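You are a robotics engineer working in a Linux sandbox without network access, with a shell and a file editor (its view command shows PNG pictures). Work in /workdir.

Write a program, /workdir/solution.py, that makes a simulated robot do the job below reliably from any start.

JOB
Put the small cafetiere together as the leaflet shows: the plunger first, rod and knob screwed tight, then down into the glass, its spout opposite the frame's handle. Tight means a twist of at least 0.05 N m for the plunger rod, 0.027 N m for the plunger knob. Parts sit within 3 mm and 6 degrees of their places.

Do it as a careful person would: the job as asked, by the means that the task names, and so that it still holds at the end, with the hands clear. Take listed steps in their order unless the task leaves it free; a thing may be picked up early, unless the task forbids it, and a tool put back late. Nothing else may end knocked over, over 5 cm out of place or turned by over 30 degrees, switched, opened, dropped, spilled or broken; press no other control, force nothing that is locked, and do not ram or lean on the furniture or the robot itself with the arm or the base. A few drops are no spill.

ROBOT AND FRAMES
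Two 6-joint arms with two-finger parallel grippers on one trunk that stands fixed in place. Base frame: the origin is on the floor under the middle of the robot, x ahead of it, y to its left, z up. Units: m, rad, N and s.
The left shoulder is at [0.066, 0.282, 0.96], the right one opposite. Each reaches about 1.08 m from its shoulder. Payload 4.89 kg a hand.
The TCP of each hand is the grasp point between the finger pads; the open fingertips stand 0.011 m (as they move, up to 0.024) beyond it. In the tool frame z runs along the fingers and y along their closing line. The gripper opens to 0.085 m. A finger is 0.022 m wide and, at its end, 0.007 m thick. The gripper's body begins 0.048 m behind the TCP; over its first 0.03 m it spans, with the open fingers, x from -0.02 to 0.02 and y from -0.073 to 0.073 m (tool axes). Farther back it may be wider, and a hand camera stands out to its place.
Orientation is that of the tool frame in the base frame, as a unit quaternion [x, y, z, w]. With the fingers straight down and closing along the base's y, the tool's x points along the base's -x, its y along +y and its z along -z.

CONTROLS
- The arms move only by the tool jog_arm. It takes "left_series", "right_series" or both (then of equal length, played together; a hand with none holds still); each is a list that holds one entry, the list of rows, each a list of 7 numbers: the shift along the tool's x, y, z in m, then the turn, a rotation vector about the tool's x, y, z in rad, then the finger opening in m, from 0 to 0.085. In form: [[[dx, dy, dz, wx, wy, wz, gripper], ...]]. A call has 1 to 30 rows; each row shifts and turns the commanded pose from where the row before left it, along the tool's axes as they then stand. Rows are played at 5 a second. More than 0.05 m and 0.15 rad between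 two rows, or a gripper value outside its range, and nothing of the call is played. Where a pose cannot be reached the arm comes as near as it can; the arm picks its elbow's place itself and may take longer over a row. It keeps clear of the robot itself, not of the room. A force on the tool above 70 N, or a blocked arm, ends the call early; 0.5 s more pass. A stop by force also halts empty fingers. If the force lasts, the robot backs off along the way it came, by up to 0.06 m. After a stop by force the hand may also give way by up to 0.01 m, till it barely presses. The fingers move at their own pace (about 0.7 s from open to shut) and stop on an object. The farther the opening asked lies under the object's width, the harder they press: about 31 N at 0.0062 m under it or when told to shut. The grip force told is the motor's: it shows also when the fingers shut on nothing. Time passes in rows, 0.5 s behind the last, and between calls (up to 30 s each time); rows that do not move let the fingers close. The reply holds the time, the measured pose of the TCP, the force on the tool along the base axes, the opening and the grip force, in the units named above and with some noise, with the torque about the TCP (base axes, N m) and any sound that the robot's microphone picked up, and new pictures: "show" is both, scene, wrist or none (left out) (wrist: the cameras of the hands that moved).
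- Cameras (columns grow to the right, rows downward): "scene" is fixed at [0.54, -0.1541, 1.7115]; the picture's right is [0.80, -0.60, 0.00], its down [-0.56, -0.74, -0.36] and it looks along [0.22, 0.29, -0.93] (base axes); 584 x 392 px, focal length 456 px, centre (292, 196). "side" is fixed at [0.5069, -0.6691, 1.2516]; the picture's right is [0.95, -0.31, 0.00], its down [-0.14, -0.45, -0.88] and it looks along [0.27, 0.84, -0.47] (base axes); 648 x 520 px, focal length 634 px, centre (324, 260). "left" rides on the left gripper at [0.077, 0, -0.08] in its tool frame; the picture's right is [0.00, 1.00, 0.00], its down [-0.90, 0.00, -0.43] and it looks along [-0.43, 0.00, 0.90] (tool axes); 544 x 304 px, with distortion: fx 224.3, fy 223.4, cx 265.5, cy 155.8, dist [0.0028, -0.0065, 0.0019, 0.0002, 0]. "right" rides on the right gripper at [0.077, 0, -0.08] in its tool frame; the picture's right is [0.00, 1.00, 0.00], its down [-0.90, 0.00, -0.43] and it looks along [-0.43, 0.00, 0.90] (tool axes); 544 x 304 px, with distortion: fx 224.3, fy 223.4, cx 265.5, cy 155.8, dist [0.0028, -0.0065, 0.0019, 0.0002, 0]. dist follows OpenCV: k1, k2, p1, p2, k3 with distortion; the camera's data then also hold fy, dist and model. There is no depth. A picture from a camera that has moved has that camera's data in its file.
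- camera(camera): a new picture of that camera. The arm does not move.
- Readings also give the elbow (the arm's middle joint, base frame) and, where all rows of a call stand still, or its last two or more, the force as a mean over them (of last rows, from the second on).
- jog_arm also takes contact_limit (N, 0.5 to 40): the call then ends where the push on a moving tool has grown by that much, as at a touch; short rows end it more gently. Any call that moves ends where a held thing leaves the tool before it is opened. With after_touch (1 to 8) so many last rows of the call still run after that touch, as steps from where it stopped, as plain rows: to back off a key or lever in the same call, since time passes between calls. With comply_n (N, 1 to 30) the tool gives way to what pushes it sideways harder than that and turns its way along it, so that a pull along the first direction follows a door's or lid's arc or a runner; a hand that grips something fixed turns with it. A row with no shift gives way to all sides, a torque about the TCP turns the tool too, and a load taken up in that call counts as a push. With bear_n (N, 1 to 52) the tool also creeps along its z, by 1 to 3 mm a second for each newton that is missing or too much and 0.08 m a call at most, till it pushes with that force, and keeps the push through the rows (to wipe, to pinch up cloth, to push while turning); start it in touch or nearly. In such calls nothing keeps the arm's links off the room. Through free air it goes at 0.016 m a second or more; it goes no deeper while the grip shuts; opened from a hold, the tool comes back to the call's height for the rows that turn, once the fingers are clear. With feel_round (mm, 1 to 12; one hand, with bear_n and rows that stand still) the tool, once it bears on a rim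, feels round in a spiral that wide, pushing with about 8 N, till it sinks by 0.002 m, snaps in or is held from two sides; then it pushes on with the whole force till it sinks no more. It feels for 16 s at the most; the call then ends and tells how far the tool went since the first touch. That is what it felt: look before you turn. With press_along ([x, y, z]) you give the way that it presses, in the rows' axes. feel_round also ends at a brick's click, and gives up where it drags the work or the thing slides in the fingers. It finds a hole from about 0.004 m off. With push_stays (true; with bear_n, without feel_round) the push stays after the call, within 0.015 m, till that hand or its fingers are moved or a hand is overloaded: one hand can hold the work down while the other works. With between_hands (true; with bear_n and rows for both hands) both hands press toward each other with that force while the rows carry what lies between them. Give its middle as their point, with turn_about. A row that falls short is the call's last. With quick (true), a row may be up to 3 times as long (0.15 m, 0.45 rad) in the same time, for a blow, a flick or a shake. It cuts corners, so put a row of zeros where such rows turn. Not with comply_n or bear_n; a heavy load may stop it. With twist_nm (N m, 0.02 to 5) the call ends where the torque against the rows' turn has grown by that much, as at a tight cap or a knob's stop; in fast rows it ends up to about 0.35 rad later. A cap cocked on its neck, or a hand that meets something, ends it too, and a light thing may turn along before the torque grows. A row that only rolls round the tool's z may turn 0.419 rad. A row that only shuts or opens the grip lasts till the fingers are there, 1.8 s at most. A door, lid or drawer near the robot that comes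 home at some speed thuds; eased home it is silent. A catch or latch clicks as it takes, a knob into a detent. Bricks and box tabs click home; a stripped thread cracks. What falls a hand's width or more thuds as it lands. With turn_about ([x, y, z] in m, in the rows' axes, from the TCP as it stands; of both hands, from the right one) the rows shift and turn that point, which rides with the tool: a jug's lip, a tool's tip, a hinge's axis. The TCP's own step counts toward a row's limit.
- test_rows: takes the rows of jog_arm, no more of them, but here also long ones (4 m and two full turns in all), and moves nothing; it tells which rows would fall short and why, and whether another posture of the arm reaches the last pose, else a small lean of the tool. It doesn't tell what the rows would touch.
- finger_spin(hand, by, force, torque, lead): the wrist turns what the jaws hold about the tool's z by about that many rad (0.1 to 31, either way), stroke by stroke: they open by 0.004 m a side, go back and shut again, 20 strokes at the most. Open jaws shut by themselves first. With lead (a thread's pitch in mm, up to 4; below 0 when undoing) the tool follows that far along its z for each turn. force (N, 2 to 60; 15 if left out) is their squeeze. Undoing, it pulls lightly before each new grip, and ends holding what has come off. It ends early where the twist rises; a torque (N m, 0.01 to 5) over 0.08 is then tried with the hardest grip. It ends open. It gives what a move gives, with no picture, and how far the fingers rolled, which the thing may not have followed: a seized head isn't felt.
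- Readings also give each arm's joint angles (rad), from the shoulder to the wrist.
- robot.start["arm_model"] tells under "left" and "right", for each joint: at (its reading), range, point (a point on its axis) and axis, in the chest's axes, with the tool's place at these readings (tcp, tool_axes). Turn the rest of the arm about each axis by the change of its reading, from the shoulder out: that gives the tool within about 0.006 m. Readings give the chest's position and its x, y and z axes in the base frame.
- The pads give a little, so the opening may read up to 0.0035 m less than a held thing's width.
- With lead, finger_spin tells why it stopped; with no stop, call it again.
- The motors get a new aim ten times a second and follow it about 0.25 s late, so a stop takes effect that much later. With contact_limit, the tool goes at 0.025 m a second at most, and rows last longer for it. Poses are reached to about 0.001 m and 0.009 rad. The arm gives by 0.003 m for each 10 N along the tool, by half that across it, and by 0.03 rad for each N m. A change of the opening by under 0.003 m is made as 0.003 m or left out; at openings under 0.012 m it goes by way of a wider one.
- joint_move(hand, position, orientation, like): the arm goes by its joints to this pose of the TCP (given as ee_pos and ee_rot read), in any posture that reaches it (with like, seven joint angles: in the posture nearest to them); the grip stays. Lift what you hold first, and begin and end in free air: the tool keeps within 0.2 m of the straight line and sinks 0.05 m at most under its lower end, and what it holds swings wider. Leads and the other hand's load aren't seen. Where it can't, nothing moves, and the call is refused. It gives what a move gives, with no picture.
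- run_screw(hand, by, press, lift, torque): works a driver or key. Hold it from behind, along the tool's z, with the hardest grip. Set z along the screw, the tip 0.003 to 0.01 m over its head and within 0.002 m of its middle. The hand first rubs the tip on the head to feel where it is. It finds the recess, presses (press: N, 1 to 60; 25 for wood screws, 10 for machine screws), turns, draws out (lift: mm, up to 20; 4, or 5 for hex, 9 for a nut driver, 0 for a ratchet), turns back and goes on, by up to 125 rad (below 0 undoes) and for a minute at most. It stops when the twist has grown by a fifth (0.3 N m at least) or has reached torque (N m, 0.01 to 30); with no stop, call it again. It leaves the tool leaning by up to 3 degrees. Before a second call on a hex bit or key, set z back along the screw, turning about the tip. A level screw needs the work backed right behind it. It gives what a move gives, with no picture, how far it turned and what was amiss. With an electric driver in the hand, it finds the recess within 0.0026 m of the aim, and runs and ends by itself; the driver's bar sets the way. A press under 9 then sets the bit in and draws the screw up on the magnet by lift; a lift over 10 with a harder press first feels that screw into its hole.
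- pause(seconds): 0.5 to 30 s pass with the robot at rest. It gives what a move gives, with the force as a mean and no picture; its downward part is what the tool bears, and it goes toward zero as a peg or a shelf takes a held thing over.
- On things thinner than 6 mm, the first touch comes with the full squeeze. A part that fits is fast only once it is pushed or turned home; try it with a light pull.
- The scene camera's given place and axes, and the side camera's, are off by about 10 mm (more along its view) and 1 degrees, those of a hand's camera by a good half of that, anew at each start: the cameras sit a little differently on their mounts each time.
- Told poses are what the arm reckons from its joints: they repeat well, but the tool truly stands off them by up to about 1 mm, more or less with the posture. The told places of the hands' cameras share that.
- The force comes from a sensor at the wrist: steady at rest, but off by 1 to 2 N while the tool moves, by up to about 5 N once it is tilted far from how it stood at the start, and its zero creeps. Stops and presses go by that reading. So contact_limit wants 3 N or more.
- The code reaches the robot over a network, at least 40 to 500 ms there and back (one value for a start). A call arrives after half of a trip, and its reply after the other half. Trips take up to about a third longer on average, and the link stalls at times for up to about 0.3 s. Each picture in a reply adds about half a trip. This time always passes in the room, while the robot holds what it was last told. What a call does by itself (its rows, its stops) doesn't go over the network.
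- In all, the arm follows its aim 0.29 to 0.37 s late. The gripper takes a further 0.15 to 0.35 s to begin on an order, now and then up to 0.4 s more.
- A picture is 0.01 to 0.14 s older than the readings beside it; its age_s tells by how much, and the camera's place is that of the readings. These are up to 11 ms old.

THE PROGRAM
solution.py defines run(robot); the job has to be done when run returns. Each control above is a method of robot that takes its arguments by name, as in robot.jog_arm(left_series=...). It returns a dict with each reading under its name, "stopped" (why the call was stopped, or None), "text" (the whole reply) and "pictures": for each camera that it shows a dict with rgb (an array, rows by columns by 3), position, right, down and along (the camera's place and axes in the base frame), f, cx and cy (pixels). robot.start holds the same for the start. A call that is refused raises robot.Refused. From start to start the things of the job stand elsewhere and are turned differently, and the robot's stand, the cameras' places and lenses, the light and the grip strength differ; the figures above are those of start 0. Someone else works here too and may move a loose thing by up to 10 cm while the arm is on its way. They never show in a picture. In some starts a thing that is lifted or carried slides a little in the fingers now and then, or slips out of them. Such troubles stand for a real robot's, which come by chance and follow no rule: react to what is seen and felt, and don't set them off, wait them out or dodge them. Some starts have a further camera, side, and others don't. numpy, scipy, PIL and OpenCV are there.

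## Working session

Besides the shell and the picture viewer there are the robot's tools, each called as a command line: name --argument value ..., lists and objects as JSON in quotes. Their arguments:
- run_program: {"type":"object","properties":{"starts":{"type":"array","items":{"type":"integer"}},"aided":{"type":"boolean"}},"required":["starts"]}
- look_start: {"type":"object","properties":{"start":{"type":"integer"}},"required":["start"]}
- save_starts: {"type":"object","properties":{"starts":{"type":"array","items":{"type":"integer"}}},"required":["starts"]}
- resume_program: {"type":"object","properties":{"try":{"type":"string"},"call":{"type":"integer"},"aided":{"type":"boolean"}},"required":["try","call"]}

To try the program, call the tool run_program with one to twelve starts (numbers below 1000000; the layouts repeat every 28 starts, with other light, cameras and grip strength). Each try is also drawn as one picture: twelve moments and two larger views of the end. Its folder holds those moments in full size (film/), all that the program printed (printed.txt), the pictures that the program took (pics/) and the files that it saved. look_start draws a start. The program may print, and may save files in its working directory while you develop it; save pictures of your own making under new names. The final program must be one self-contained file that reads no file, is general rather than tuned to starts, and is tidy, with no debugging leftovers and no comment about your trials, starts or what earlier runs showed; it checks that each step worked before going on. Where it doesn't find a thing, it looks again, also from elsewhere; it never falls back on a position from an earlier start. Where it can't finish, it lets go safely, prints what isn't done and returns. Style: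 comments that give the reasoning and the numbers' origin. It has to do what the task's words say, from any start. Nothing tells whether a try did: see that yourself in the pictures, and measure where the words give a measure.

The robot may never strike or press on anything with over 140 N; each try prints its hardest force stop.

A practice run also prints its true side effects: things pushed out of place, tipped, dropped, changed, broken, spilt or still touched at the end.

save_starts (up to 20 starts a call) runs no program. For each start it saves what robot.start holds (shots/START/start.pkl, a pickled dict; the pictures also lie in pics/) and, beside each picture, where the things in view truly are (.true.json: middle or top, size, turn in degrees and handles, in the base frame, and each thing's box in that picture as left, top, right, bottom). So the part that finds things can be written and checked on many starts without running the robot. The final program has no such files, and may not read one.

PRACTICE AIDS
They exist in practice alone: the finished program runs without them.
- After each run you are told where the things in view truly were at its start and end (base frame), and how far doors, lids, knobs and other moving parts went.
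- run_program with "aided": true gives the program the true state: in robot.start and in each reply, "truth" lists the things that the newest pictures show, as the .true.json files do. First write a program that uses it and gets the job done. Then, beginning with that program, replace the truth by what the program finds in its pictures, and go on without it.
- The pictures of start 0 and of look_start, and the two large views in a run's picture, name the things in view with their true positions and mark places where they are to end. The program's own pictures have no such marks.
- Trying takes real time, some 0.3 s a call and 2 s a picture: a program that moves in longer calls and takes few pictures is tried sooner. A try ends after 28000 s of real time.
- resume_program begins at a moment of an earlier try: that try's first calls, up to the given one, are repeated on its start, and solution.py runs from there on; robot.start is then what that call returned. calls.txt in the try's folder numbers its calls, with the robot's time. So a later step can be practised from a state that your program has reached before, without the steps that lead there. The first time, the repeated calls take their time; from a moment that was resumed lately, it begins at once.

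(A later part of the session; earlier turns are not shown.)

View /workdir/view/a.png

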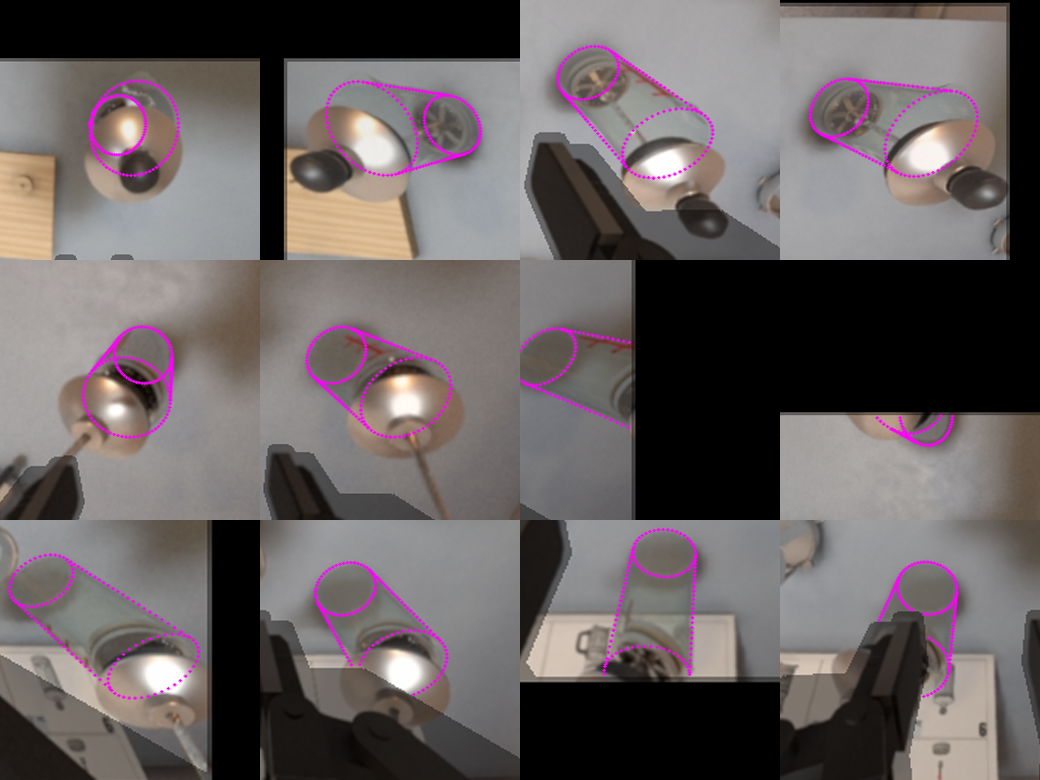

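```bash
cd /workdir && ps aux --sort=-%mem | head -5 && wc -l src/*.py && cat src/f_job.py
```

```text
USER       PID %CPU %MEM    VSZ   RSS TTY      STAT START   TIME COMMAND
root         1  0.8  0.3  65252 13228 ?        S<Ll 06:58   1:23 /process_api --firecracker-init --addr 0.0.0.0:2024 --max-ws-buffer-size 32768 --block-local-connections --log-vsock-port 5002 --control-vsock-port 5001 --listen-vsock-port 2024 --tcp-readiness-only --auth-required
agent     7065  0.0  0.1   7112  4164 ?        R    09:44   0:00 ps aux --sort=-%mem
agent     2013  0.0  0.0   5844  3280 ?        Ss   07:05   0:00 bash /dev/fd/3
   275 src/a_geometry.py
   200 src/b_vision.py
   327 src/c_scene.py
   234 src/d_arm.py
   183 src/e_plan.py
   625 src/f_job.py
  1844 total


# ---------------------------------------------------------------- the job

# Survey stops: the left hand, the right hand, the opening. The pads hide another part of the picture at each.
SURVEY = [((0.70, 0.35), (0.70, -0.02), 0.085), ((0.70, 0.15), (0.70, -0.25), 0.06),
          ((0.85, 0.15), (0.85, -0.25), 0.02), ((0.85, 0.35), (0.81, -0.02), 0.04)]
NUDGES = [(0, 0), (-0.04, 0.025), (-0.08, -0.05)]      # shifts of those stops for a second and a third look
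# Offsets (mm) to try when a part lands on its post instead of over it; the holes have about 1 mm of play.
PECKS = [(0, 0)] + [(r * np.cos(a), r * np.sin(a))
                    for r, n in ((1.1, 6), (2.2, 10)) for a in 2 * np.pi * np.arange(n) / n]
FOUND = 0.28                   # a part's outline gets a support of 0.35 and more, bare bench and clutter under 0.25
THREAD = 46.0                  # both threads are 5 mm long at a pitch of 0.8 mm: 39 rad, and up to a turn to catch
TIGHT = 0.06                   # N m: over both the rod's 0.05 and the knob's 0.027
SWING = 0.75                   # the turn for tightening: the twist builds up within 0.3 rad


class Job:
    def __init__(self, robot):
        self.robot = robot
        self.arms = [Arm(robot, "left"), Arm(robot, "right")]
        self.bench = Bench()
        self.planner = Planner(self.arms, self.bench)
        self.fitted = []                   # the parts that are in their places; the cross plate stands for the plunger
        self.unsure = None                 # the part that is on its way there, but has not been seen there
        self.turned = {ROD: 0.0, KNOB: 0.0}
        self.tours = 0                     # how often the whole bench has been looked at in the present step

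    @property
    def things(self):
        return self.bench.things

    @property
    def framed(self):
        return GLASS in self.fitted

    def shape(self, name):
        """A part's shape with all that has been put on it or into it."""
        if name == CROSS:
            return built([part for part in self.fitted if part in SEATS])
        return FILLED if name == GLASS and CROSS in self.fitted else SHAPES[name]

    def grip(self, name):
        """How to carry a part as it now is."""
        if name != CROSS:
            return GRIPS[name]
        if ROD in self.fitted:
            return BY_KNOB if KNOB in self.fitted else BY_SHAFT
        return Grip(1000 * SEATS[[FINE, COARSE, SPIRAL, ROD][len(self.fitted)]] + 3, 5, 22, LEANS)      # by the stud

    # ------------------------------------------------------------ looking

    def tour(self, nudge):
        """Pictures of the whole bench from both hands, which go round it side by side."""
        views, self.tours = [[], []], self.tours + 1
        for *spots, gap in SURVEY:
            goals = [Pose([*np.add(spot, nudge), 1.0], DOWN) for spot in spots]
            lines = [arm.line(arm.told, goal) for arm, goal in zip(self.arms, goals)]
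            count = max(5, *map(len, lines)) + 2
            for first in range(0, count, 30):
                series = {}
                for arm, line in zip(self.arms, lines):
                    arm.gap = gap
                    series[arm.name + "_series"] = [arm.rows((line + line[-1:] * count)[first:min(first + 30, count)])]
                reply = self.robot.jog_arm(**series, show="wrist")
            for arm, own in zip(self.arms, views):
                own.append(arm.view(reply))
                arm.told = arm.pose if reply["stopped"] else arm.told
        return views

    def find(self, survey):
        """All that stands on the bench by itself, and the names of the parts that were not found."""
        # First comes the part that was being carried, away from where the others were;
        # then the plainest ones, which leaves fewer places for the faint ones.
        names = [n for n in (FINE, COARSE, FRAME, KNOB, STRAINER, CROSS, SPIRAL, ROD, DOME)
                 if n not in self.fitted and not (n == FRAME and self.framed)] + [GLASS]
        found = {}
        for name in sorted(names, key=lambda n: (n != self.unsure, self.shape(n) is SHAPES[n])):
            shape, last, area = self.shape(name), self.things.get(FRAME if self.framed else name), True
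            if last:           # someone may move a part by 0.1; a single one is looked for farther off each time
                area = distance_from(last.foot) < 0.15 * (self.tours if shape is SHAPES[name] else 1)
            carried, fallen = name == self.unsure and not self.framed, found.get(self.unsure)
            others = [t for n, t in (self.things if carried else found).items() if n != name]
            if fallen and apart(fallen.foot, last.foot) < fallen.shape.radius + shape.radius - 0.005:
                found[name] = Thing(name, last.foot, last.axis, last.bearing, shape)       # hidden under that one
            elif thing := self.bench.find(name, shape, survey, others, area, FRAME_FLOOR * self.framed, carried):
                found[name] = thing
        return found, [name for name in names if name not in found]

    def survey(self):
        """Find every part that is still loose; look again from other places while one is missing."""
        for arm in self.arms if self.things else ():
            self.park(arm)
        for nudge in NUDGES:
            left, right = self.tour(nudge)
            if self.bench.bare is None:
                calibrate(left), calibrate(right)
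            survey = Survey(left + right)
            self.bench.chart(survey)
            found, missing = self.find(survey)
            faint = self.unsure in SEATS and self.unsure in found and found[self.unsure].support < FOUND
            if self.unsure and (missing or faint):             # then that part may be in its place after all
                self.fitted.append(self.unsure)
                rest, others = self.find(survey)
                if len(others) < len(missing) + faint and self.sits(self.unsure, self.things | rest, survey.views):
                    found, missing, self.unsure = rest, others, None
                else:
                    self.fitted.pop()
            self.note('survey', missing, *[f'{n[:9]}{n[10:11]}{self.err(t)}{t.support:.2f}' for n, t in found.items()])  #DEV
            # One that is not in hand, and is still missing at the last look, is looked for again in its turn.
            can_wait = self.unsure not in missing and all(name in self.things for name in missing)
            if not missing or can_wait and nudge is NUDGES[-1]:
                self.adopt({name: self.things[name] for name in missing} | found, survey.views)
                return
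        raise Trouble("cannot find the " + ", the ".join(missing))

    def adopt(self, found, views):
        """Go on with the parts as a survey found them. A glass that has not moved keeps its
        bearing: that was measured from nearer, or before the plunger hid half of the scale."""
        glass = found[GLASS]
        if self.framed or self.things and apart(glass.foot, self.things[GLASS].foot) < 0.01:
            glass.bearing = self.things[GLASS].bearing
        else:
            glass.bearing = mark(glass, [under_lid(glass, view) for view in views])[0]
        if self.framed:
            found[FRAME] = self.things[FRAME].moved(level(glass.foot, TABLE))
        else:
            found[FRAME] = with_handle(found[FRAME], views)
        self.bench.things, self.unsure = found, None
        self.bench.mark_strange()
        self.bearings()  #DEV

    def measure(self, name, views, spread):
        """Fit a part anew in these views."""
        before, view = self.things[name], views[0]
        thing = locate(before, views, spread)
        shift = apart(thing.foot, before.foot)
        self.note('look', name, 'moved', ((thing.foot - before.foot) * 1e3).round(1), 'sup', round(thing.support, 2), 'share', round(views[0].outline(thing)[3], 2), 'err', self.err(thing))  #DEV
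        # From a hand on its side a rim's distance cannot be told, only whether the part is still there.
        flat = name in (GLASS, FRAME) and view.tool[2, 2] > -np.cos(0.775)
        if flat and view.outline(before)[3] < 0.3:
            return
        # A faint outline will do right where the part was.
        if thing.support < FOUND * (0.5 if flat else np.clip(shift / 0.012, 0.5, 1)) or flat and shift > 0.012:
            raise Trouble(f"the {name} is not where it was")
        if not flat:
            self.things[name] = thing

    def look(self, arm, name, spread):
        """Measure a part from where the hand is. Returns the view."""
        view = arm.view()
        if arm.hold:
            self.check_hold(arm)
        self.measure(name, [view], spread)
        return view

    def face(self, name, angle=0.0):
        """A view of the glass or the frame, this far round from its spout or handle, or as near as the arm reaches."""
        foot, side = self.things[name].foot, turn(UP * (self.things[name].bearing + angle))
        arm, other = sorted(self.arms, key=lambda a: apart(a.base, foot))
        self.park(other)
        for out in (0.04, 0.01, -0.03):
            spot = foot + out * side[:, 0]
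            spot += max(apart(spot, arm.base) - 0.85, 0) * unit(level(arm.base - spot, 0))
            roll = arm.posture(Pose(spot, side @ tool_axes(np.pi)))[2]
            pose = self.planner.aloft(arm.upright(spot, np.clip(roll, -ROLL, ROLL)))
            if self.planner.room(arm, pose, arm.gap) > 0.012 and self.planner.way(arm, arm.told, pose):
                arm.go(*self.planner.route(arm, pose))
                break
        return arm.view()

    def refine(self, name, bearing):
        """Take in a new bearing of spout or handle. Old and new are good to about 1 degree each, so
        where they agree the middle is best; a difference of over 4 degrees is a real turn."""
        change = wrap(bearing - self.things[name].bearing)
        self.things[name].bearing += change * (1 if abs(change) > 0.07 else 0.5)
        self.note('   refine', name, round(np.degrees(bearing) % 360, 1), round(np.degrees(change), 1))  #DEV

    def spout_miss(self):
        """How far the glass has yet to turn. Where the arm cannot get in front of the
        spout, its last bearing stands, with the turns that the glass has had since."""
        for angle in (0, 1, -1, 2, -2, 3):
            view = self.face(GLASS, angle)
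            self.measure(GLASS, [view], 0.02)
            glass = self.things[GLASS]
            if (bearing := spout_bearing(glass, view)) is not None:
                self.refine(GLASS, bearing)
            if bearing is not None or angle == 0 and not in_front(view, glass, glass.bearing):
                break
        if self.framed:
            self.things[FRAME].foot = level(glass.foot, TABLE)
            if (bearing := handle_bearing(self.things[FRAME], glass, self.face(FRAME))) is not None:
                self.refine(FRAME, bearing)
        self.bearings()  #DEV
        return wrap(self.things[FRAME].bearing + np.pi - glass.bearing)

    def look_round(self, view, name):
        """Someone may have moved one of the part's neighbours, perhaps into the hand's way."""
        for other in self.things.values():
            held = any(arm.hold and arm.hold.thing.name == other.name for arm in self.arms)
            if not held and 0.02 < apart(other.foot, self.things[name].foot) < 0.25 and view.outline(other)[3] > 0.7:
                support = locate(other, [view], 0.006).support
                self.note('      neighbour', other.name, round(view.outline(other)[3], 2), round(support, 2))  #DEV
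                if support < 0.6 * FOUND:
                    raise Trouble(f"the {other.name} is not where it was")

    def sits(self, name, things, views):
        """Does this part show in its place?"""
        if name == GLASS:
            return apart(things[GLASS].foot, self.things[FRAME].foot) < 0.01
        if name == CROSS:
            return locate(Thing(DOME, things[GLASS].foot + LID * UP), views, 0.003).support > FOUND
        part = locate(Thing(name, things[CROSS].foot + SEATS[name] * UP), views, 0.003)
        self.note('   sits', name, round(part.support, 2), round(likeness(part, views), 2))  #DEV
        return part.support * likeness(part, views) > 0.23     # 0.25 and more if it is there, up to 0.2 if not

    def check_hold(self, arm):
        """Is the part still in the fingers?"""
        if arm.opening < arm.hold.width - 0.002:
            raise Trouble(f"the {arm.hold.thing.name} slipped out of the fingers")
        self.inhand(arm)  #DEV

    # ------------------------------------------------------------ moving

    def park(self, arm):
        """Out of the other hand's way, and away from the bench."""
        if np.linalg.norm(arm.told.tcp - arm.rest.tcp) > 0.02:
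            arm.go(*self.planner.route(arm, arm.rest))

    def visit(self, arm, name, pose_at):
        """Bring the hand close over a part, looking at it first from aloft, then from near.
        pose_at gives the hand's working pose for the part as it was last seen."""
        self.park(next(other for other in self.arms if other is not arm))
        thing = self.things[name]
        high = self.planner.viewpoint(arm, self.planner.aloft(pose_at(thing), arm.hold), thing)
        arm.go(*self.planner.route(arm, high))
        view = self.look(arm, name, 0.02)
        if not self.tours:
            self.look_round(view, name)
        thing = self.things[name]
        near = self.planner.viewpoint(arm, self.planner.above(pose_at(thing), thing.top + 0.015, arm.hold), thing)
        arm.go(Pose(level(near.tcp, max(near.tcp[2], arm.told.tcp[2])), near.tool), near)
        self.look(arm, name, 0.003)
        pose = pose_at(self.things[name])
        arm.settle(Pose(level(pose.tcp, arm.told.tcp[2]), pose.tool))
        return self.things[name]

    def grasp(self, arm, hold, heading, grip):
        """Look at the part, go down round it and shut the fingers. Returns the force sensor's zero there."""
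        name, arm.gap = hold.thing.name, grip.wide
        self.planner.tried.append((name, arm, heading))
        thing = hold.thing = self.visit(arm, name, lambda t: hold.pose(t.foot, heading, t.axis))
< truncated lines 266-386 >
...to, mouth=0.0):
        """Bring the held part close over another one; its hole begins mouth above its foot.
        Returns where its foot is when the two first meet."""
        def meeting(base):
            return level(base.foot, base.top - mouth)

        hold, point = arm.hold, meeting(self.visit(arm, onto, lambda t: arm.hold.pose(meeting(t), heading)))
        if arm.lower(arm.height(arm.told) - point[2] - 0.007, speed=0.003, limit=5):
            self.check_hold(arm)
            slid = arm.height(arm.pose) - point[2]             # they met early, so it has slid in the fingers
            self.note('slid', round(slid * 1e3, 1))  #DEV
            if slid > hold.slack + 0.012:
                raise Trouble(f"the {hold.thing.name} met something on its way down")
            hold.foot, hold.slack = hold.foot - slid * hold.axis, max(hold.slack - slid, 0)
            hold.origin = hold.origin.shifted(slid * UP)
            arm.go(arm.told.shifted(0.009 * UP))
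        return point

    def touch(self, arm, heading, aim, clear, depth):
        """Bring the held part clear over the aim, and feel it down until it touches or is depth
        under it. Returns how far under the aim it got, and whether it touched."""
        if (rise := aim[2] + clear - arm.height(arm.told)) > 0.003:
            arm.go(arm.told.shifted(rise * UP), speed=0.02)
        arm.settle(arm.hold.pose(aim + UP * clear, heading))
        touched = arm.lower(arm.height(arm.pose) - aim[2] + depth)
        if arm.opening < arm.hold.width - 0.002:
            self.check_hold(arm)
        self.note('peck', np.round(aim * 1e3, 1), 'sunk', round((aim[2] - arm.height(arm.pose)) * 1e3, 1), touched)  #DEV
        return aim[2] - arm.height(arm.pose), touched

    def peck(self, arm, heading, meeting, depth, spacing=0.001, threaded=False):
        """Feel the held part down by depth past the meeting point, trying round it while it lands on top.
        If it has slid a little in the fingers, a spot that is clearly deeper than another counts as well.
        A threaded part must be stopped at that depth. Returns the meeting point at which it went on."""
        name, sunk = arm.hold.thing.name, {}
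        for offset in [*PECKS, None]:
            if sunk and max(sunk.values()) > min(sunk.values()) + 0.6 * depth or offset is None:
                offset = max(sunk, key=sunk.get)
            aim = meeting + spacing * np.array([*offset, 0])
            clear = 0.007 - min([0, *sunk.values()])           # enough to get a threaded part off its post again
            sunk[offset], touched = self.touch(arm, heading, aim, clear, depth + 0.0045 * threaded)
            if threaded and not touched and sunk[offset] > depth + 0.003:
                raise Trouble(f"the {name} went down beside its thread")
            if sunk[offset] > min(depth - 0.0017, min(sunk.values()) + 0.6 * depth):
                return aim
            # Perhaps it had slid, and is on after all. Then the thread has caught and the plunger comes
            # along, so it is stopped at the same height even 18 mm aside, where it would be in the air.
            aside = aim + 0.018 * unit(np.cross(arm.told.tool[:, 1], UP))
            span = 0.007 - min(sunk[offset], 0), sunk[offset] + 0.003
            if threaded and self.touch(arm, heading, aside, *span)[0] < sunk[offset] + 0.0015:
                self.touch(arm, heading, aim, *span)
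                return aim
        raise Trouble(f"the {name} does not go on")

    def sink(self, arm, floor):
        """Lower the held part, which its post or shell guides, to this height. Returns how far it stays over it."""
        for limit in (5, 9):               # it may rub a little on its way
            if arm.height(arm.pose) > floor + 0.008:
                arm.lower(arm.height(arm.pose) - floor - 0.007, speed=0.005, limit=limit)
        arm.lower(arm.height(arm.pose) - floor + 0.002)
        self.note('sank to', round((arm.height(arm.pose) - floor) * 1e3, 1), 'err', self.err(arm.hold.part(arm.pose)))  #DEV
        return arm.height(arm.pose) - floor

    def draw_back(self, arm, name):
        """Draw the open hand up and see that the part stands as it should. Returns the view."""
        thing = self.things[name]
        over = self.planner.above(arm.told, thing.top + 0.03)
        arm.go(over, self.planner.viewpoint(arm, over, thing), speed=0.03)
        return self.look(arm, name, 0.006)

    def leave_on(self, arm, onto):
        """Let the held part go, and see that it sits in its place."""
        name = arm.hold.thing.name
        self.things[name] = self.release(arm)
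        self.things[onto].shape = FILLED if onto == GLASS else built([*self.fitted, name])
        view = self.draw_back(arm, onto)
        if not self.sits(name, self.things, [view]):
            raise Trouble(f"the {name} is not in its place")
        self.fitted.append(name)
        self.unsure = None
        del self.things[name]

    # ------------------------------------------------------------ the steps

    def place_cross(self):
        """The plunger is built on the cross plate, so that must lie where the hands can work, best
        where a hand will later get at the rod's socket."""
        def socket():
            stack = Thing(CROSS, self.things[CROSS].foot, shape=built([FINE, COARSE, SPIRAL, ROD]))
            return self.planner.transfer(stack, SOCKET, stack, swing=SWING)

        spots = self.planner.free_spots(self.things[CROSS])
        if not self.shift(CROSS, itertools.chain((spot for spot in spots if self.helps(CROSS, spot, socket)), spots)):
            self.plan(CROSS, self.grip(CROSS), CROSS)          # makes room round it, for the next try
            raise Trouble("the cross plate cannot be laid out")

    def slide_on(self, name):
        """Put a disc on the stud, or a lid on the rod."""
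        arm, _, heading = self.take(name, CROSS, SEATS[name] + 0.005)
        meeting = self.offer(arm, heading, CROSS, 0.010 if name == DOME else 0)      # the dome is hollow
        stack = self.things[CROSS]
        seat = stack.foot[2] + SEATS[name]
        if GRIPS[name] is DISC:
            # The fingertips stand 4 mm under a disc, so it is let go 5 mm over its seat.
            self.peck(arm, heading, meeting, meeting[2] - seat - 0.005)
        else:
            meeting = self.peck(arm, heading, meeting, 0.006)
            self.peck(arm, heading, meeting - 0.012 * UP, 0.008, spacing=0.0005)     # the shoulder under the thread
            # Where the rod would meet the palm, the lid is let go with 55 mm of it through the hub.
            floor = seat + 0.003 if arm.hold.axis[0] < -0.5 else stack.top - 0.053 - SHAPES[name].height
            if (over := self.sink(arm, floor)) > 0.03:         # the strainer's hub may catch on that shoulder too
                self.peck(arm, heading, level(meeting, floor + over), 0.008, spacing=0.0005)
                self.sink(arm, floor)
        self.leave_on(arm, CROSS)

    def start_thread(self, name):
        """Set the rod on the stud or the knob on the rod, and give it a first turn so that it stands."""
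        arm, _, heading = self.take(name, CROSS, SEATS[name] + 0.005, swing=1.0)
        meeting = self.offer(arm, heading, CROSS)
        zero = arm.force[2]
        self.peck(arm, heading, meeting, 0.0042, threaded=True)        # the thread begins 4.2 mm inside either part
        arm.press(6, zero)
        arm.swing(arm.hold.part(arm.told).foot, 1.0, 0.1)
        self.turned[name] = 1.0
        self.leave_on(arm, CROSS)

    def run_down(self, name):
        """Spin the rod or the knob down its thread, stroke by stroke. A light push keeps the plate from turning
        along; once the part has seated, the plate slips on the bench, so turns to spare do no harm.
        Returns the arm, which still grips, and the force sensor's zero."""
        grip = GRIPS[name]
        upright = Grip(1000 * (SEATS[name] + grip.low) + 5, 1000 * grip.width, 1000 * grip.wide, (0,))
        arm, hold, heading, _ = self.plan(CROSS, upright, CROSS, swing=2 * ROLL - 3 * HEADINGS[1])
        zero = self.grasp(arm, hold, heading, upright)
        goal = max(THREAD, self.turned[name] + 9)
        while self.turned[name] < goal:
            pushed, stroke = arm.told.shifted(-0.004 * UP), ROLL - arm.posture(arm.told)[2]
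            if stopped := arm.play(arm.rolls(pushed, -stroke)):
                raise Trouble(f"the hand was stopped ({stopped})")
            self.turned[name] += stroke
            self.note('stroke', round(self.turned[name], 1), 'z', arm.pose.tcp[2], 'F', round(arm.force[2] - zero, 1), self.robot.truth.get(name, {}).get('centre'), self.robot.truth.get(name, {}).get('yaw'), self.robot.truth.get(CROSS, {}).get('yaw'))  #DEV
            back = 2 * ROLL if self.turned[name] < goal else ROLL
            arm.play([arm.ease(), grip.width + 0.008, *arm.rolls(arm.ease(), back)[1:], 0.0])
            if abs(arm.opening - hold.width) > 0.003:
                raise Trouble(f"the {name} is no longer between the fingers")
        return arm, zero

    def screw(self, name):
        """Run the rod or the knob down, then turn slowly until the wrist feels the twist, and a little on. The push
        holds the plate by about 0.008 N m for each N; beyond that it slips, so no thread can be stripped."""
        arm, zero = self.run_down(name)
        pivot, grip = arm.told.tcp, GRIPS[name]
        if name == ROD:
            arm.go(grip.wide)
            self.draw_back(arm, CROSS)
            grip = SOCKET
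            arm, hold, heading, _ = self.plan(CROSS, grip, CROSS, swing=SWING)
            zero = self.grasp(arm, hold, heading, grip)
            pivot = hold.part(arm.told).foot
        # The pads hold 13 to 18 N, by their squeeze, for push and twist together. On the rod's thin
        # socket the twist needs 9 N of that. The knob is wider, and a second try pushes harder too.
        force = min(4.5 + 0.22 * arm.squeeze + 2 * (name == KNOB or self.turned[name] > THREAD + 8), 13.5)
        arm.press(force, zero)
        if not arm.swing(pivot, SWING - 0.3, 0.05, twist_nm=TIGHT):
            raise Trouble(f"the {name} turns without getting tight")
        arm.press(force, zero)                 # a stop takes the push off
        arm.swing(pivot, 0.3, 0.06)
        self.note('tight', name, force, self.robot.truth.get(name, {}).get('yaw'), self.robot.truth.get(ROD, {}).get('yaw'), self.robot.truth.get(CROSS, {}).get('yaw'))  #DEV
        arm.go(arm.ease(), grip.wide)
        self.draw_back(arm, CROSS)

    def plunge(self):
        """Carry the plunger by its knob and lower it to the glass's floor; the lids stay behind on the rim."""
        arm, _, heading = self.take(CROSS, GLASS, GLASS_FLOOR)
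        self.peck(arm, heading, self.offer(arm, heading, GLASS), 0.012, spacing=0.0015)
        if self.sink(arm, self.things[GLASS].foot[2] + GLASS_FLOOR) > arm.hold.slack:
            raise Trouble("the plunger sticks in the glass")
        self.leave_on(arm, GLASS)

    def frame_glass(self):
        """Set the glass into the frame. Where the arm cannot turn it far enough
        in one go, it takes a new grip there and turns it on."""
        if not self.framed:
            views = [self.face(FRAME, angle) for angle in (-2.1, 0, 2.1)]
            self.measure(FRAME, views, 0.02)
            self.things[FRAME] = with_handle(self.things[FRAME], views)
        for _ in range(6):
            miss = self.spout_miss()
            self.note('glass miss', round(np.degrees(miss), 1), self.framed)  #DEV
            if self.framed and abs(miss) < np.radians(2.5):    # 6 are allowed, and two bearings are in it
                return
            arm, here, there = self.take(GLASS, FRAME, FRAME_FLOOR)
            there += np.clip(wrap(here + miss - there), -HEADINGS[1], HEADINGS[1])
            if self.framed:
                arm.go(arm.hold.pose(arm.hold.part(arm.told).foot, there), pivot=arm.hold.foot)
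            else:
                self.peck(arm, there, self.offer(arm, there, FRAME), 0.012, spacing=0.0012)
            if not 0 < self.sink(arm, TABLE + FRAME_FLOOR / 2) < arm.hold.slack:
                raise Trouble("the glass does not come to stand on the frame's floor")
            glass = self.release(arm)
            foot = level(glass.foot, TABLE + FRAME_FLOOR)
            self.things[GLASS] = Thing(GLASS, foot, UP, glass.bearing + there - here, FILLED)
            self.fitted, self.unsure, self.planner.tried = self.fitted + [GLASS] * (not self.framed), None, []
        raise Trouble("the spout does not come opposite the handle")

    def steps(self):
        """Each step: its text, its action, and a test of whether it has been done after all."""
        def put(name, action):
            return f"put the {name} on", lambda: action(name), lambda: name in self.fitted

        def screw(name):
            return f"screw the {name} tight", lambda: self.screw(name), lambda: False

        return [("lay the cross plate out", self.place_cross, lambda: False),
                put(FINE, self.slide_on), put(COARSE, self.slide_on), put(SPIRAL, self.slide_on),
                put(ROD, self.start_thread), screw(ROD), put(STRAINER, self.slide_on), put(DOME, self.slide_on),
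                put(KNOB, self.start_thread), screw(KNOB),
                ("lower the plunger into the glass", self.plunge, lambda: CROSS in self.fitted),
                ("set the glass into the frame, spout opposite the handle", self.frame_glass, lambda: False)]

    def work(self):
        """Go through the steps. After any trouble put down, look at everything afresh and try
        that step again, up to five times. Returns the steps that are not done."""
        steps, failures = self.steps(), 0
        while steps and failures < 5:
            text, action, done = steps[0]
            try:
                if failures or not self.things:
                    self.let_go()
                    self.survey()
                elif self.extra(text): self.survey()  #DEV
                self.note('STEP', text)  #DEV
                if not done():
                    action()
                steps, failures, self.tours, self.planner.tried = steps[1:], 0, 0, []
            except (Trouble, self.robot.Refused) as trouble:
                print(f"Could not yet {text}: {trouble}.")
                self.note('TROUBLE', trouble)  #DEV
                failures += 1
        if not steps and self.extra('end'): self.survey()  #DEV
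        return [text for text, _, _ in steps]


def run(robot):
    job = Job(robot)
    left = job.work()
    try:
        job.let_go()
        for arm in job.arms if job.things else ():
            job.park(arm)
    except (Trouble, robot.Refused) as trouble:
        print(f"Could not draw the hands back: {trouble}.")
    print("Not done: " + "; ".join(left) + "." if left else "The cafetiere is together.")
```

```bash
cd /workdir && sed -n 258,392p src/f_job.py
```

```text
        zero = arm.force[2]
        if name in (FINE, COARSE) and thing.bottom < BOARD + 0.003:
            # A fallen filter stands only 3 mm high. The fingers would ride up on it unless they bear on
            # the ground; shutting from 6 mm over its width, they reach 1.5 mm farther and do so with 4 N.
            arm.go(grip.width + 0.006)
            arm.lower(0.005, speed=0.001)
        arm.go(grip.shut)
        hold.width, hold.origin, hold.wide = arm.opening, arm.told, grip.wide
        if abs(hold.width - grip.width) > 0.0035:
            arm.go(grip.wide)
            raise Trouble(f"the fingers shut to {hold.width:.4f} m at the {name}, which is {grip.width:.4f} m wide")
        return zero

    def lift(self, move, grip):
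        """Pick a part up as planned."""
        arm, hold, here, _ = move
        self.note('take', hold.thing.name, arm.name, 'pitch', round(np.arcsin(-hold.axis[0]), 2), np.degrees(move[2:]).round())  #DEV
        self.grasp(arm, hold, here, grip)
        arm.hold = hold
        self.held(arm)  #DEV
        arm.go(arm.told.shifted(0.02 * UP), speed=0.01)
        if hold.thing.shape is FILLED and not self.framed:
            self.hoist(arm)
        foot = hold.thing.foot
        if np.isclose(foot[2], PEGS):          # the peg is a post with a thin pin on it
            self.bench.pegs += [(*foot[:2], 0.0125, PEGS), (*foot[:2], 0.004, PEGS + 0.015)]
        elif np.isclose(foot[2], HOLE):
            self.bench.hole = foot

    def hoist(self, arm):
        """Raise the filled glass over the other parts. If it slips, the lid, which is over a millimetre wider, catches
        in the pads and draws the plunger up. That must go straight back: carried aside, it would jam in the mouth."""
        stopped = arm.play(arm.line(arm.told, self.planner.aloft(arm.told, arm.hold)) + [arm.gap])
        if stopped or not -0.002 < arm.opening - arm.hold.width < 0.0007:
            arm.lower(arm.pose.tcp[2] - arm.hold.origin.tcp[2], speed=0.005, limit=5)
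            self.release(arm)
            raise Trouble("the glass slipped out of the fingers")

    def shift(self, name, spots):
        """Carry a part to the first of these spots on the bench that a hand can bring it to; tells whether."""
        thing, grip = self.things[name], self.grip(name)
        for spot in spots:
            if apart(spot, thing.foot) < 0.02 and thing.foot[2] < TABLE + 0.001:
                return True
            if move := self.planner.transfer(thing, grip, Thing(name, spot)):
                self.note('shift', name, spot)  #DEV
                arm, hold, here, there = move
                self.lift(move, grip)
                self.put_down(arm, hold.pose(spot, there))
                self.things[name] = thing.moved(spot, UP).twisted(np.r_[np.zeros(5), there - here])
                self.draw_back(arm, name)
                return True
        return False

    def helps(self, name, spot, wish):
        """Would the wished move be possible if this part stood at that spot?"""
        thing = self.things[name]
        self.things[name] = thing.moved(spot, UP)
        move, self.things[name] = wish(), thing
        return move is not None

    def plan(self, name, grip, onto, height=0.0, swing=0.0):
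        """Plan the move that brings a part to this height over the foot of another; onto itself, just a grip.
        Where it is hemmed in at either end, one of the parts there is first shifted to make room."""
        def wish():
            part, base = self.things[name], self.things[onto]
            target = Thing(name, base.foot + height * UP, bearing=base.bearing + np.pi if base.handled else None)
            return self.planner.transfer(part, grip, part if name == onto else target, onto, swing)

        def distance(other):
            nearest = min(apart(self.things[other].foot, self.things[end].foot) for end in (name, onto))
            return nearest + 0.1 * (other == FRAME)            # the frame is the last to be disturbed

        move, gone = wish(), np.zeros(3)       # a place off the bench
        for other in sorted(set(self.things) - {*DISCS, ROD}, key=distance):       # those belong on the rack
            if not move and not self.framed and (other in (name, onto) or self.helps(other, gone, wish)):
                spots = self.planner.free_spots(self.things[other])
                if self.shift(other, (spot for spot in spots if self.helps(other, spot, wish))):
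                    move = wish()
        if not move:
            raise Trouble(f"no hand can get at the {name}")
        return move

    def take(self, name, onto, height, swing=0.0):
        """Pick a part up so that it can be brought onto another. Returns the arm and its headings here and there."""
        grip = self.grip(name)
        move = arm, _, here, there = self.plan(name, grip, onto, height, swing)
        self.unsure = name
        self.lift(move, grip)
        return arm, here, there

    def release(self, arm):
        """Open the fingers where they are; gives the part as it was left."""
        part, wide, arm.hold = arm.hold.part(arm.pose), arm.hold.wide, None
        arm.go(arm.ease(), wide)
        return part

    def put_down(self, arm, pose):
        """Set the held part down where it would stand at this pose, and let it go."""
        drop = arm.hold.slack + 0.008
        arm.go(*self.planner.route(arm, pose.shifted(drop * UP)))
        arm.lower(drop + 0.001, speed=0.002)
        self.release(arm)

    def let_go(self):
        """Put down what a hand still holds, where it was picked up, and open fingers that grip."""
        for arm in self.arms:
            if arm.hold and arm.opening > arm.hold.width - 0.002:
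                self.put_down(arm, arm.hold.origin)
            elif arm.hold:                     # it has fallen, and is looked for under the hand
                self.things[arm.hold.thing.name] = arm.hold.thing.moved(level(arm.pose.tcp, TABLE))
            arm.hold = None
            if arm.gap < arm.opening - 0.002:
                arm.go(arm.ease(), min(arm.opening + 0.012, 0.085))

    def offer(self, arm, heading, onto, mouth=0.0):
        """Bring the held part close over another one; its hole begins mouth above its foot.
        Returns where its foot is when the two first meet."""
        def meeting(base):
            return level(base.foot, base.top - mouth)

        hold, point = arm.hold, meeting(self.visit(arm, onto, lambda t: arm.hold.pose(meeting(t), heading)))
        if arm.lower(arm.height(arm.told) - point[2] - 0.007, speed=0.003, limit=5):
            self.check_hold(arm)
            slid = arm.height(arm.pose) - point[2]             # they met early, so it has slid in the fingers
            self.note('slid', round(slid * 1e3, 1))  #DEV
            if slid > hold.slack + 0.012:
                raise Trouble(f"the {hold.thing.name} met something on its way down")
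            hold.foot, hold.slack = hold.foot - slid * hold.axis, max(hold.slack - slid, 0)
            hold.origin = hold.origin.shifted(slid * UP)
            arm.go(arm.told.shifted(0.009 * UP))
        return point

    def touch(self, arm, heading, aim, clear, depth):
        """Bring the held part clear over the aim, and feel it down until it touches or is depth
```

```bash
cd /workdir && cat src/a_geometry.py
```

```text
"""Put the small cafetiere together as its leaflet shows.

The leaflet's order: cross plate, fine filter, coarse filter, spiral plate, rod
(screwed tight), lid strainer, domed lid, knob (screwed tight); the plunger down
into the glass; the glass into the frame, its spout opposite the handle.

Only the two hand cameras are used. Every part is a solid of revolution, so one
routine finds them all: it draws the part's outline into the pictures and slides
it onto the edges there. Lengths are in m, angles in rad, forces in N.
"""
import copy
import functools
import itertools

import cv2
import numpy as np
from scipy import ndimage
from scipy.spatial.transform import Rotation

UP = np.array([0.0, 0.0, 1.0])
TABLE = 0.740                  # height of the bench top
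BOARD = TABLE + 0.018          # the drying rack's board
PEGS = TABLE + 0.028           # underside of a disc on one of the rack's pegs
HOLE = TABLE + 0.004           # foot of the rod in its hole in the board


class Trouble(Exception):
    """A step did not work; the text says what was seen or felt."""


def turn(vector):
    return Rotation.from_rotvec(vector).as_matrix()


def rotvec(matrix):
    return Rotation.from_matrix(matrix).as_rotvec()


def wrap(angle):
    return (angle + np.pi) % (2 * np.pi) - np.pi


def unit(vector):
    return vector / np.linalg.norm(vector, axis=-1, keepdims=True)


def tipped(axis):
    """The shortest rotation that takes the vertical to this axis."""
    side = np.cross(UP, axis)
    return turn(side / max(np.linalg.norm(side), 1e-9) * np.arccos(np.clip(axis[2], -1, 1)))


def level(point, z):
    return np.array([point[0], point[1], z])


def apart(a, b):
    """Distance between two points as seen from above."""
    return float(np.hypot(a[0] - b[0], a[1] - b[1]))


# ---------------------------------------------------------------- the parts

class Shape:
    """A solid of revolution, given in mm as measured in close-up pictures.

    profile: (radius, height) from the foot to the top. rings: further circles
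    that show from above. hollow: one sees through it, so nothing is hidden.
    """

    def __init__(self, profile, rings=(), hollow=False):
        self.profile = np.array([(0, profile[0][1]), *profile, (0, profile[-1][1])]) / 1000
        self.rings = np.array(rings).reshape(-1, 2) / 1000
        self.hollow = hollow
        self.radius, self.height = self.profile.max(axis=0)

    def outline(self, eye, step):
        """Points and tangents of the edges that show from eye (all in the part's frame)."""
        far, bearing = np.hypot(eye[0], eye[1]), np.arctan2(eye[1], eye[0])
        points, tangents = [], []

        def circle(r, z):
            a = np.linspace(0, 2 * np.pi, max(12, int(2 * np.pi * r / step)), endpoint=False)
            c, s = np.cos(a + bearing), np.sin(a + bearing)
            return np.cos(a), np.c_[r * c, r * s, z + 0 * a], np.c_[-s, c, 0 * a]

        for before, (r, z), after in zip(self.profile, self.profile[1:], self.profile[2:]):
            low, high = unit((r, z) - before), unit(after - (r, z))
            cos, p, t = circle(r, z)
            faces = [d[1] * (far * cos - r) - d[0] * (eye[2] - z) > 0 for d in (low, high)]
            sharp, ridge = low @ high < 0.7, low[0] * high[1] - low[1] * high[0] > 0
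            # A circle shows where it is the silhouette, or a sharp corner between two faces in view.
            keep = (ridge & (faces[0] ^ faces[1])) | (sharp & (faces[0] & faces[1] | self.hollow))
            points.append(p[keep]), tangents.append(t[keep])
        for r, z in self.rings:
            _, p, t = circle(r, z)
            points.append(p), tangents.append(t)
        # Where the line of sight grazes a cylinder or cone, its side shows as a straight edge. That tells
        # nothing about the distance, so close up it gets few points, lest it outvote the circles.
        for (r0, z0), (r1, z1) in zip(self.profile, self.profile[1:]):
            count = round(np.hypot(r1 - r0, z1 - z0) / max(step, 0.005))
            cos = (r0 + (r1 - r0) * (eye[2] - z0) / (z1 - z0)) / max(far, 1e-6) if z1 > z0 else 2
            if count and abs(cos) < 1:
                for a in bearing + np.arccos(cos) * np.array([1, -1]):
                    ends = np.array([[r * np.cos(a), r * np.sin(a), z] for r, z in ((r0, z0), (r1, z1))])
                    along = ends[1] - ends[0]
                    points.append(ends[0] + (np.arange(count)[:, None] + 0.5) / count * along)
                    tangents.append(np.tile(unit(along), (count, 1)))
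        points, tangents = np.vstack(points), np.vstack(tangents)
        if self.hollow:
            return points, tangents
        rays = points[:, None] + unit(eye - points)[:, None] * np.geomspace(0.001, 0.06, 14)[:, None]
        wall = np.interp(rays[..., 2], self.profile[:, 1], self.profile[:, 0], left=0, right=0)
        seen = (np.hypot(rays[..., 0], rays[..., 1]) > wall - 0.0004).all(axis=1)
        return points[seen], tangents[seen]

    def carrying(self, part, z):
        """The shape of this one with a part slid onto it, the part's foot at height z."""
        own = self.profile[1:-1]
        cuts = [(np.interp(h, own[:, 1], own[:, 0]), h) for h in (z - 1e-5, z + part.height + 1e-5)]
        above = [cuts[1], *own[own[:, 1] > cuts[1][1]]] if cuts[1][1] < self.height else []
        profile = [*own[own[:, 1] < cuts[0][1]], cuts[0], *(part.profile[1:-1] + (0, z)), *above]
        return Shape(np.array(profile) * 1000, np.vstack([self.rings, part.rings + (0, z)]) * 1000)

    def skin(self):
        """Points on the surface, for clearance checks and for masking it in a picture."""
        length = np.r_[0, np.cumsum(np.linalg.norm(np.diff(self.profile, axis=0), axis=1))]
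        at = np.union1d(length, np.arange(0, length[-1], 0.01))
        r, z = (np.r_[np.interp(at, length, self.profile[:, k]), self.rings[:, k]][:, None] for k in (0, 1))
        a = np.linspace(0, 2 * np.pi, 20, endpoint=False)
        return np.stack([r * np.cos(a), r * np.sin(a), z + 0 * a], -1).reshape(-1, 3)


CROSS, FINE, COARSE, SPIRAL = "cross plate", "fine filter", "coarse filter", "spiral plate"
ROD, STRAINER, DOME, KNOB = "plunger rod", "lid strainer", "domed lid", "plunger knob"
GLASS, FRAME = "cafetiere glass", "cafetiere frame"
DISCS = (FINE, COARSE, SPIRAL)
SHAPES = {
    CROSS: Shape([(29.5, 0), (29.5, 6), (2.5, 6), (2.5, 27)], rings=[(26, 6)]),
    FINE: Shape([(29.5, 0), (29.5, 3)]),
    COARSE: Shape([(29.5, 0), (29.5, 3)]),
    SPIRAL: Shape([(29.5, 0), (29.5, 6)], rings=[(26, 6)]),
    ROD: Shape([(6.5, 0), (6.5, 17), (3, 17), (3, 139), (2.2, 139), (2.2, 149)]),
    STRAINER: Shape([(28.5, 0), (28.5, 12), (34.5, 12), (34.5, 13.7), (9.7, 15), (9.7, 25)], rings=[(3, 25)]),
    DOME: Shape([(35.5, 0), (35.5, 2.5), (24, 9), (11.5, 13.2), (11.5, 23)], rings=[(3, 23)]),
    KNOB: Shape([(8, 0), (12.5, 6), (12.5, 15), (9, 21), (4, 23)]),
    GLASS: Shape([(34, 0), (34, 130)], hollow=True),
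    FRAME: Shape([(38, 90)], rings=[(35.5, 90), (34.5, 7)], hollow=True),      # its sides mirror the bench
}
BURR = Shape([(22, 0), (22, 24)])      # a part of the coffee mill beside the job; its dark hole looks like the knob
# The tilts at which a loose part may come to lie: level, or leaning on the rack or a peg.
TILTS = dict.fromkeys((*DISCS, CROSS, STRAINER, DOME), (0, 0.2, 0.38, 0.55))
# The frame's handle is a tube; its middle runs through these points (radius, height).
HANDLE = np.array([(46, 82.5), (62, 82.5), (71, 79), (76, 70), (74, 31), (71, 24), (63, 19.5), (46, 15)]) / 1000
HANDLE_RADIUS = 0.0055

# Height of each part's foot in the finished plunger, which stands on its cross plate.
SEATS = {FINE: 0.006, COARSE: 0.009, SPIRAL: 0.012, ROD: 0.018, STRAINER: 0.0335, DOME: 0.0485, KNOB: 0.1575}
# The glass with the plunger in it: the lid lies on its rim, the knob stands just over the lid.
LID = 0.1325
FILLED = SHAPES[GLASS].carrying(SHAPES[DOME], LID).carrying(SHAPES[KNOB], 0.1625)
GLASS_FLOOR = 0.004            # what the plunger stands on in the glass
FRAME_FLOOR = 0.008            # what the glass stands on in the frame


def built(parts):
    """The shape of the cross plate with these parts on it."""
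    return functools.reduce(lambda stack, part: stack.carrying(SHAPES[part], SEATS[part]), parts, SHAPES[CROSS])


class Thing:
    """A part and where it is: the middle of its underside, its axis, and for
    the glass and the frame the bearing of spout or handle."""

    def __init__(self, name, foot, axis=UP, bearing=None, shape=None):
        self.name, self.shape = name, shape or SHAPES[name]
        self.foot, self.axis, self.bearing = np.array(foot, float), np.array(axis, float), bearing
        self.support = 0.0     # share of its outline that was found in the pictures

    def moved(self, foot, axis=None):
        return Thing(self.name, foot, self.axis if axis is None else axis, self.bearing, self.shape)

    def facing(self, bearing):
        return Thing(self.name, self.foot, self.axis, bearing, self.shape)

    def twisted(self, twist):
        """Shifted and turned about its foot by these six numbers."""
        bearing = None if self.bearing is None else self.bearing + twist[5]
        return Thing(self.name, self.foot + twist[:3], turn(twist[3:]) @ self.axis, bearing, self.shape)

    @property
    def handled(self):
        """Is this the frame, with its handle's bearing known?"""
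        return self.name == FRAME and self.bearing is not None

    def handle(self, eye):
        """Points and tangents of the handle's two edges as they show from eye."""
        line = np.vstack([np.linspace(a, b, 1 + int(np.linalg.norm(b - a) / 0.003), endpoint=False)
                          for a, b in zip(HANDLE, HANDLE[1:])])
        line = self.foot + line @ [[np.cos(self.bearing), np.sin(self.bearing), 0], UP]
        tangents = unit(np.gradient(line, axis=0))
        sides = np.cross(tangents, unit(eye - line))
        clear = np.linalg.norm(sides, axis=1) > 0.4        # a piece that points at the eye has no edges of its own
        edges = [(line + k * HANDLE_RADIUS * unit(sides))[clear] for k in (1, -1)]
        return np.vstack(edges), np.tile(tangents[clear], (2, 1))

    @property
    def lean(self):
        """The sine of its tilt."""
        return np.hypot(*self.axis[:2])

    @property
    def top(self):
        return self.foot[2] + (self.shape.profile @ (self.lean, self.axis[2])).max()

    @property
    def bottom(self):
        return self.foot[2] + (self.shape.profile @ (-self.lean, self.axis[2])).min()

    def columns(self):
        """Upright cylinders (x, y, radius, top) that enclose it."""
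        profile = self.shape.profile
        steps = [(r, z) for r, z in profile[1:-1] if not ((profile[:, 0] >= r) & (profile[:, 1] > z)).any()]
        columns = [(*(self.foot + z * self.axis)[:2], r, self.foot[2] + z * self.axis[2] + r * self.lean)
                   for r, z in steps]
        if self.handled:               # its feet reach out 0.048, its handle 0.084
            way = np.array([np.cos(self.bearing), np.sin(self.bearing)])
            columns += [(*self.foot[:2], 0.048, TABLE + 0.015)]
            columns += [(*(self.foot[:2] + r * way), 0.010, self.top) for r in (0.046, 0.06, 0.075)]
        return columns

    def world(self, points):
        return self.foot + np.asarray(points) @ tipped(self.axis).T


# ---------------------------------------------------------------- the gripper

def fingertip(opening):
    """How far the fingertips stand beyond the TCP: 0.011 when open, up to 0.024 as the
    fingers swing shut on their links, which are 0.0575 long."""
    return float(np.sqrt(0.0575 ** 2 - (opening / 2 - 0.00565) ** 2) - 0.0331)


def pad_edges(opening):
    """Points and tangents (tool frame) of the edges of both finger pads that the hand's camera sees."""
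    near, far = 0.00905, -0.01045      # the pad's two sides; these sizes were measured in the hands' pictures
    y0, y1, z1 = opening / 2, opening / 2 + 0.00817, fingertip(opening)
    z0 = z1 - 0.0351
    lines = [((near, y0, z1), (near, y1, z1), 5), ((near, y0, z1), (far, y0, z1), 8),      # from, to, how many points
             ((far, y0, z1), (far, y0, z0), 14), ((near, y1, z1), (near, y1, z0), 8),
             ((near, y0 + 0.002, z0), (near, y1, z0), 4)]
    points = np.vstack([np.linspace(a, b, n + 4)[2:-2] for a, b, n in lines])
    tangents = np.vstack([np.tile(unit(np.subtract(b, a)), (n, 1)) for a, b, n in lines])
    return tuple(np.vstack([a, a * (1, -1, 1)]) for a in (points, tangents))


def gripper_blocks(opening):
    """The hand as tapering blocks, each by its 8 corners in the tool frame; the fingers come first.
    The sizes are the robot's data, completed from pictures of the hand."""
    gap, tip = opening / 2, fingertip(opening)
    knuckle = np.interp(opening, [0, 0.06, 0.085], [0.063, 0.072, 0.078])

    def block(*ends):
        return np.array([[[(x, y, z) for y in ys] for x in xs] for z, xs, ys in ends])

    pad, wide = (-0.011, 0.011), (-0.02, 0.02)
    finger = [block((tip, pad, (gap, gap + 0.007)), (tip - 0.006, pad, (gap, gap + 0.007))),
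              block((tip - 0.006, pad, (gap, gap + 0.014)), (tip - 0.038, pad, (gap, gap + 0.015))),
              block((tip - 0.038, (-0.018, 0.018), (gap, gap + 0.026)), (-0.055, wide, (0.012, knuckle)))]
    boxes = [(-0.048, -0.055, wide, (-0.04, 0.04)), (-0.055, -0.095, wide, (-knuckle, knuckle)),
             (-0.095, -0.19, (-0.038, 0.038), (-0.038, 0.038)),
             (-0.085, -0.125, (0.04, 0.10), (-0.015, 0.015)),           # camera and its bracket
             (-0.085, -0.125, (-0.058, -0.032), (-0.018, 0.018))]       # box on the other side
    return (finger + [b * (1, -1, 1) for b in finger]
            + [block((z0, xs, ys), (z1, xs, ys)) for z0, z1, xs, ys in boxes])
```

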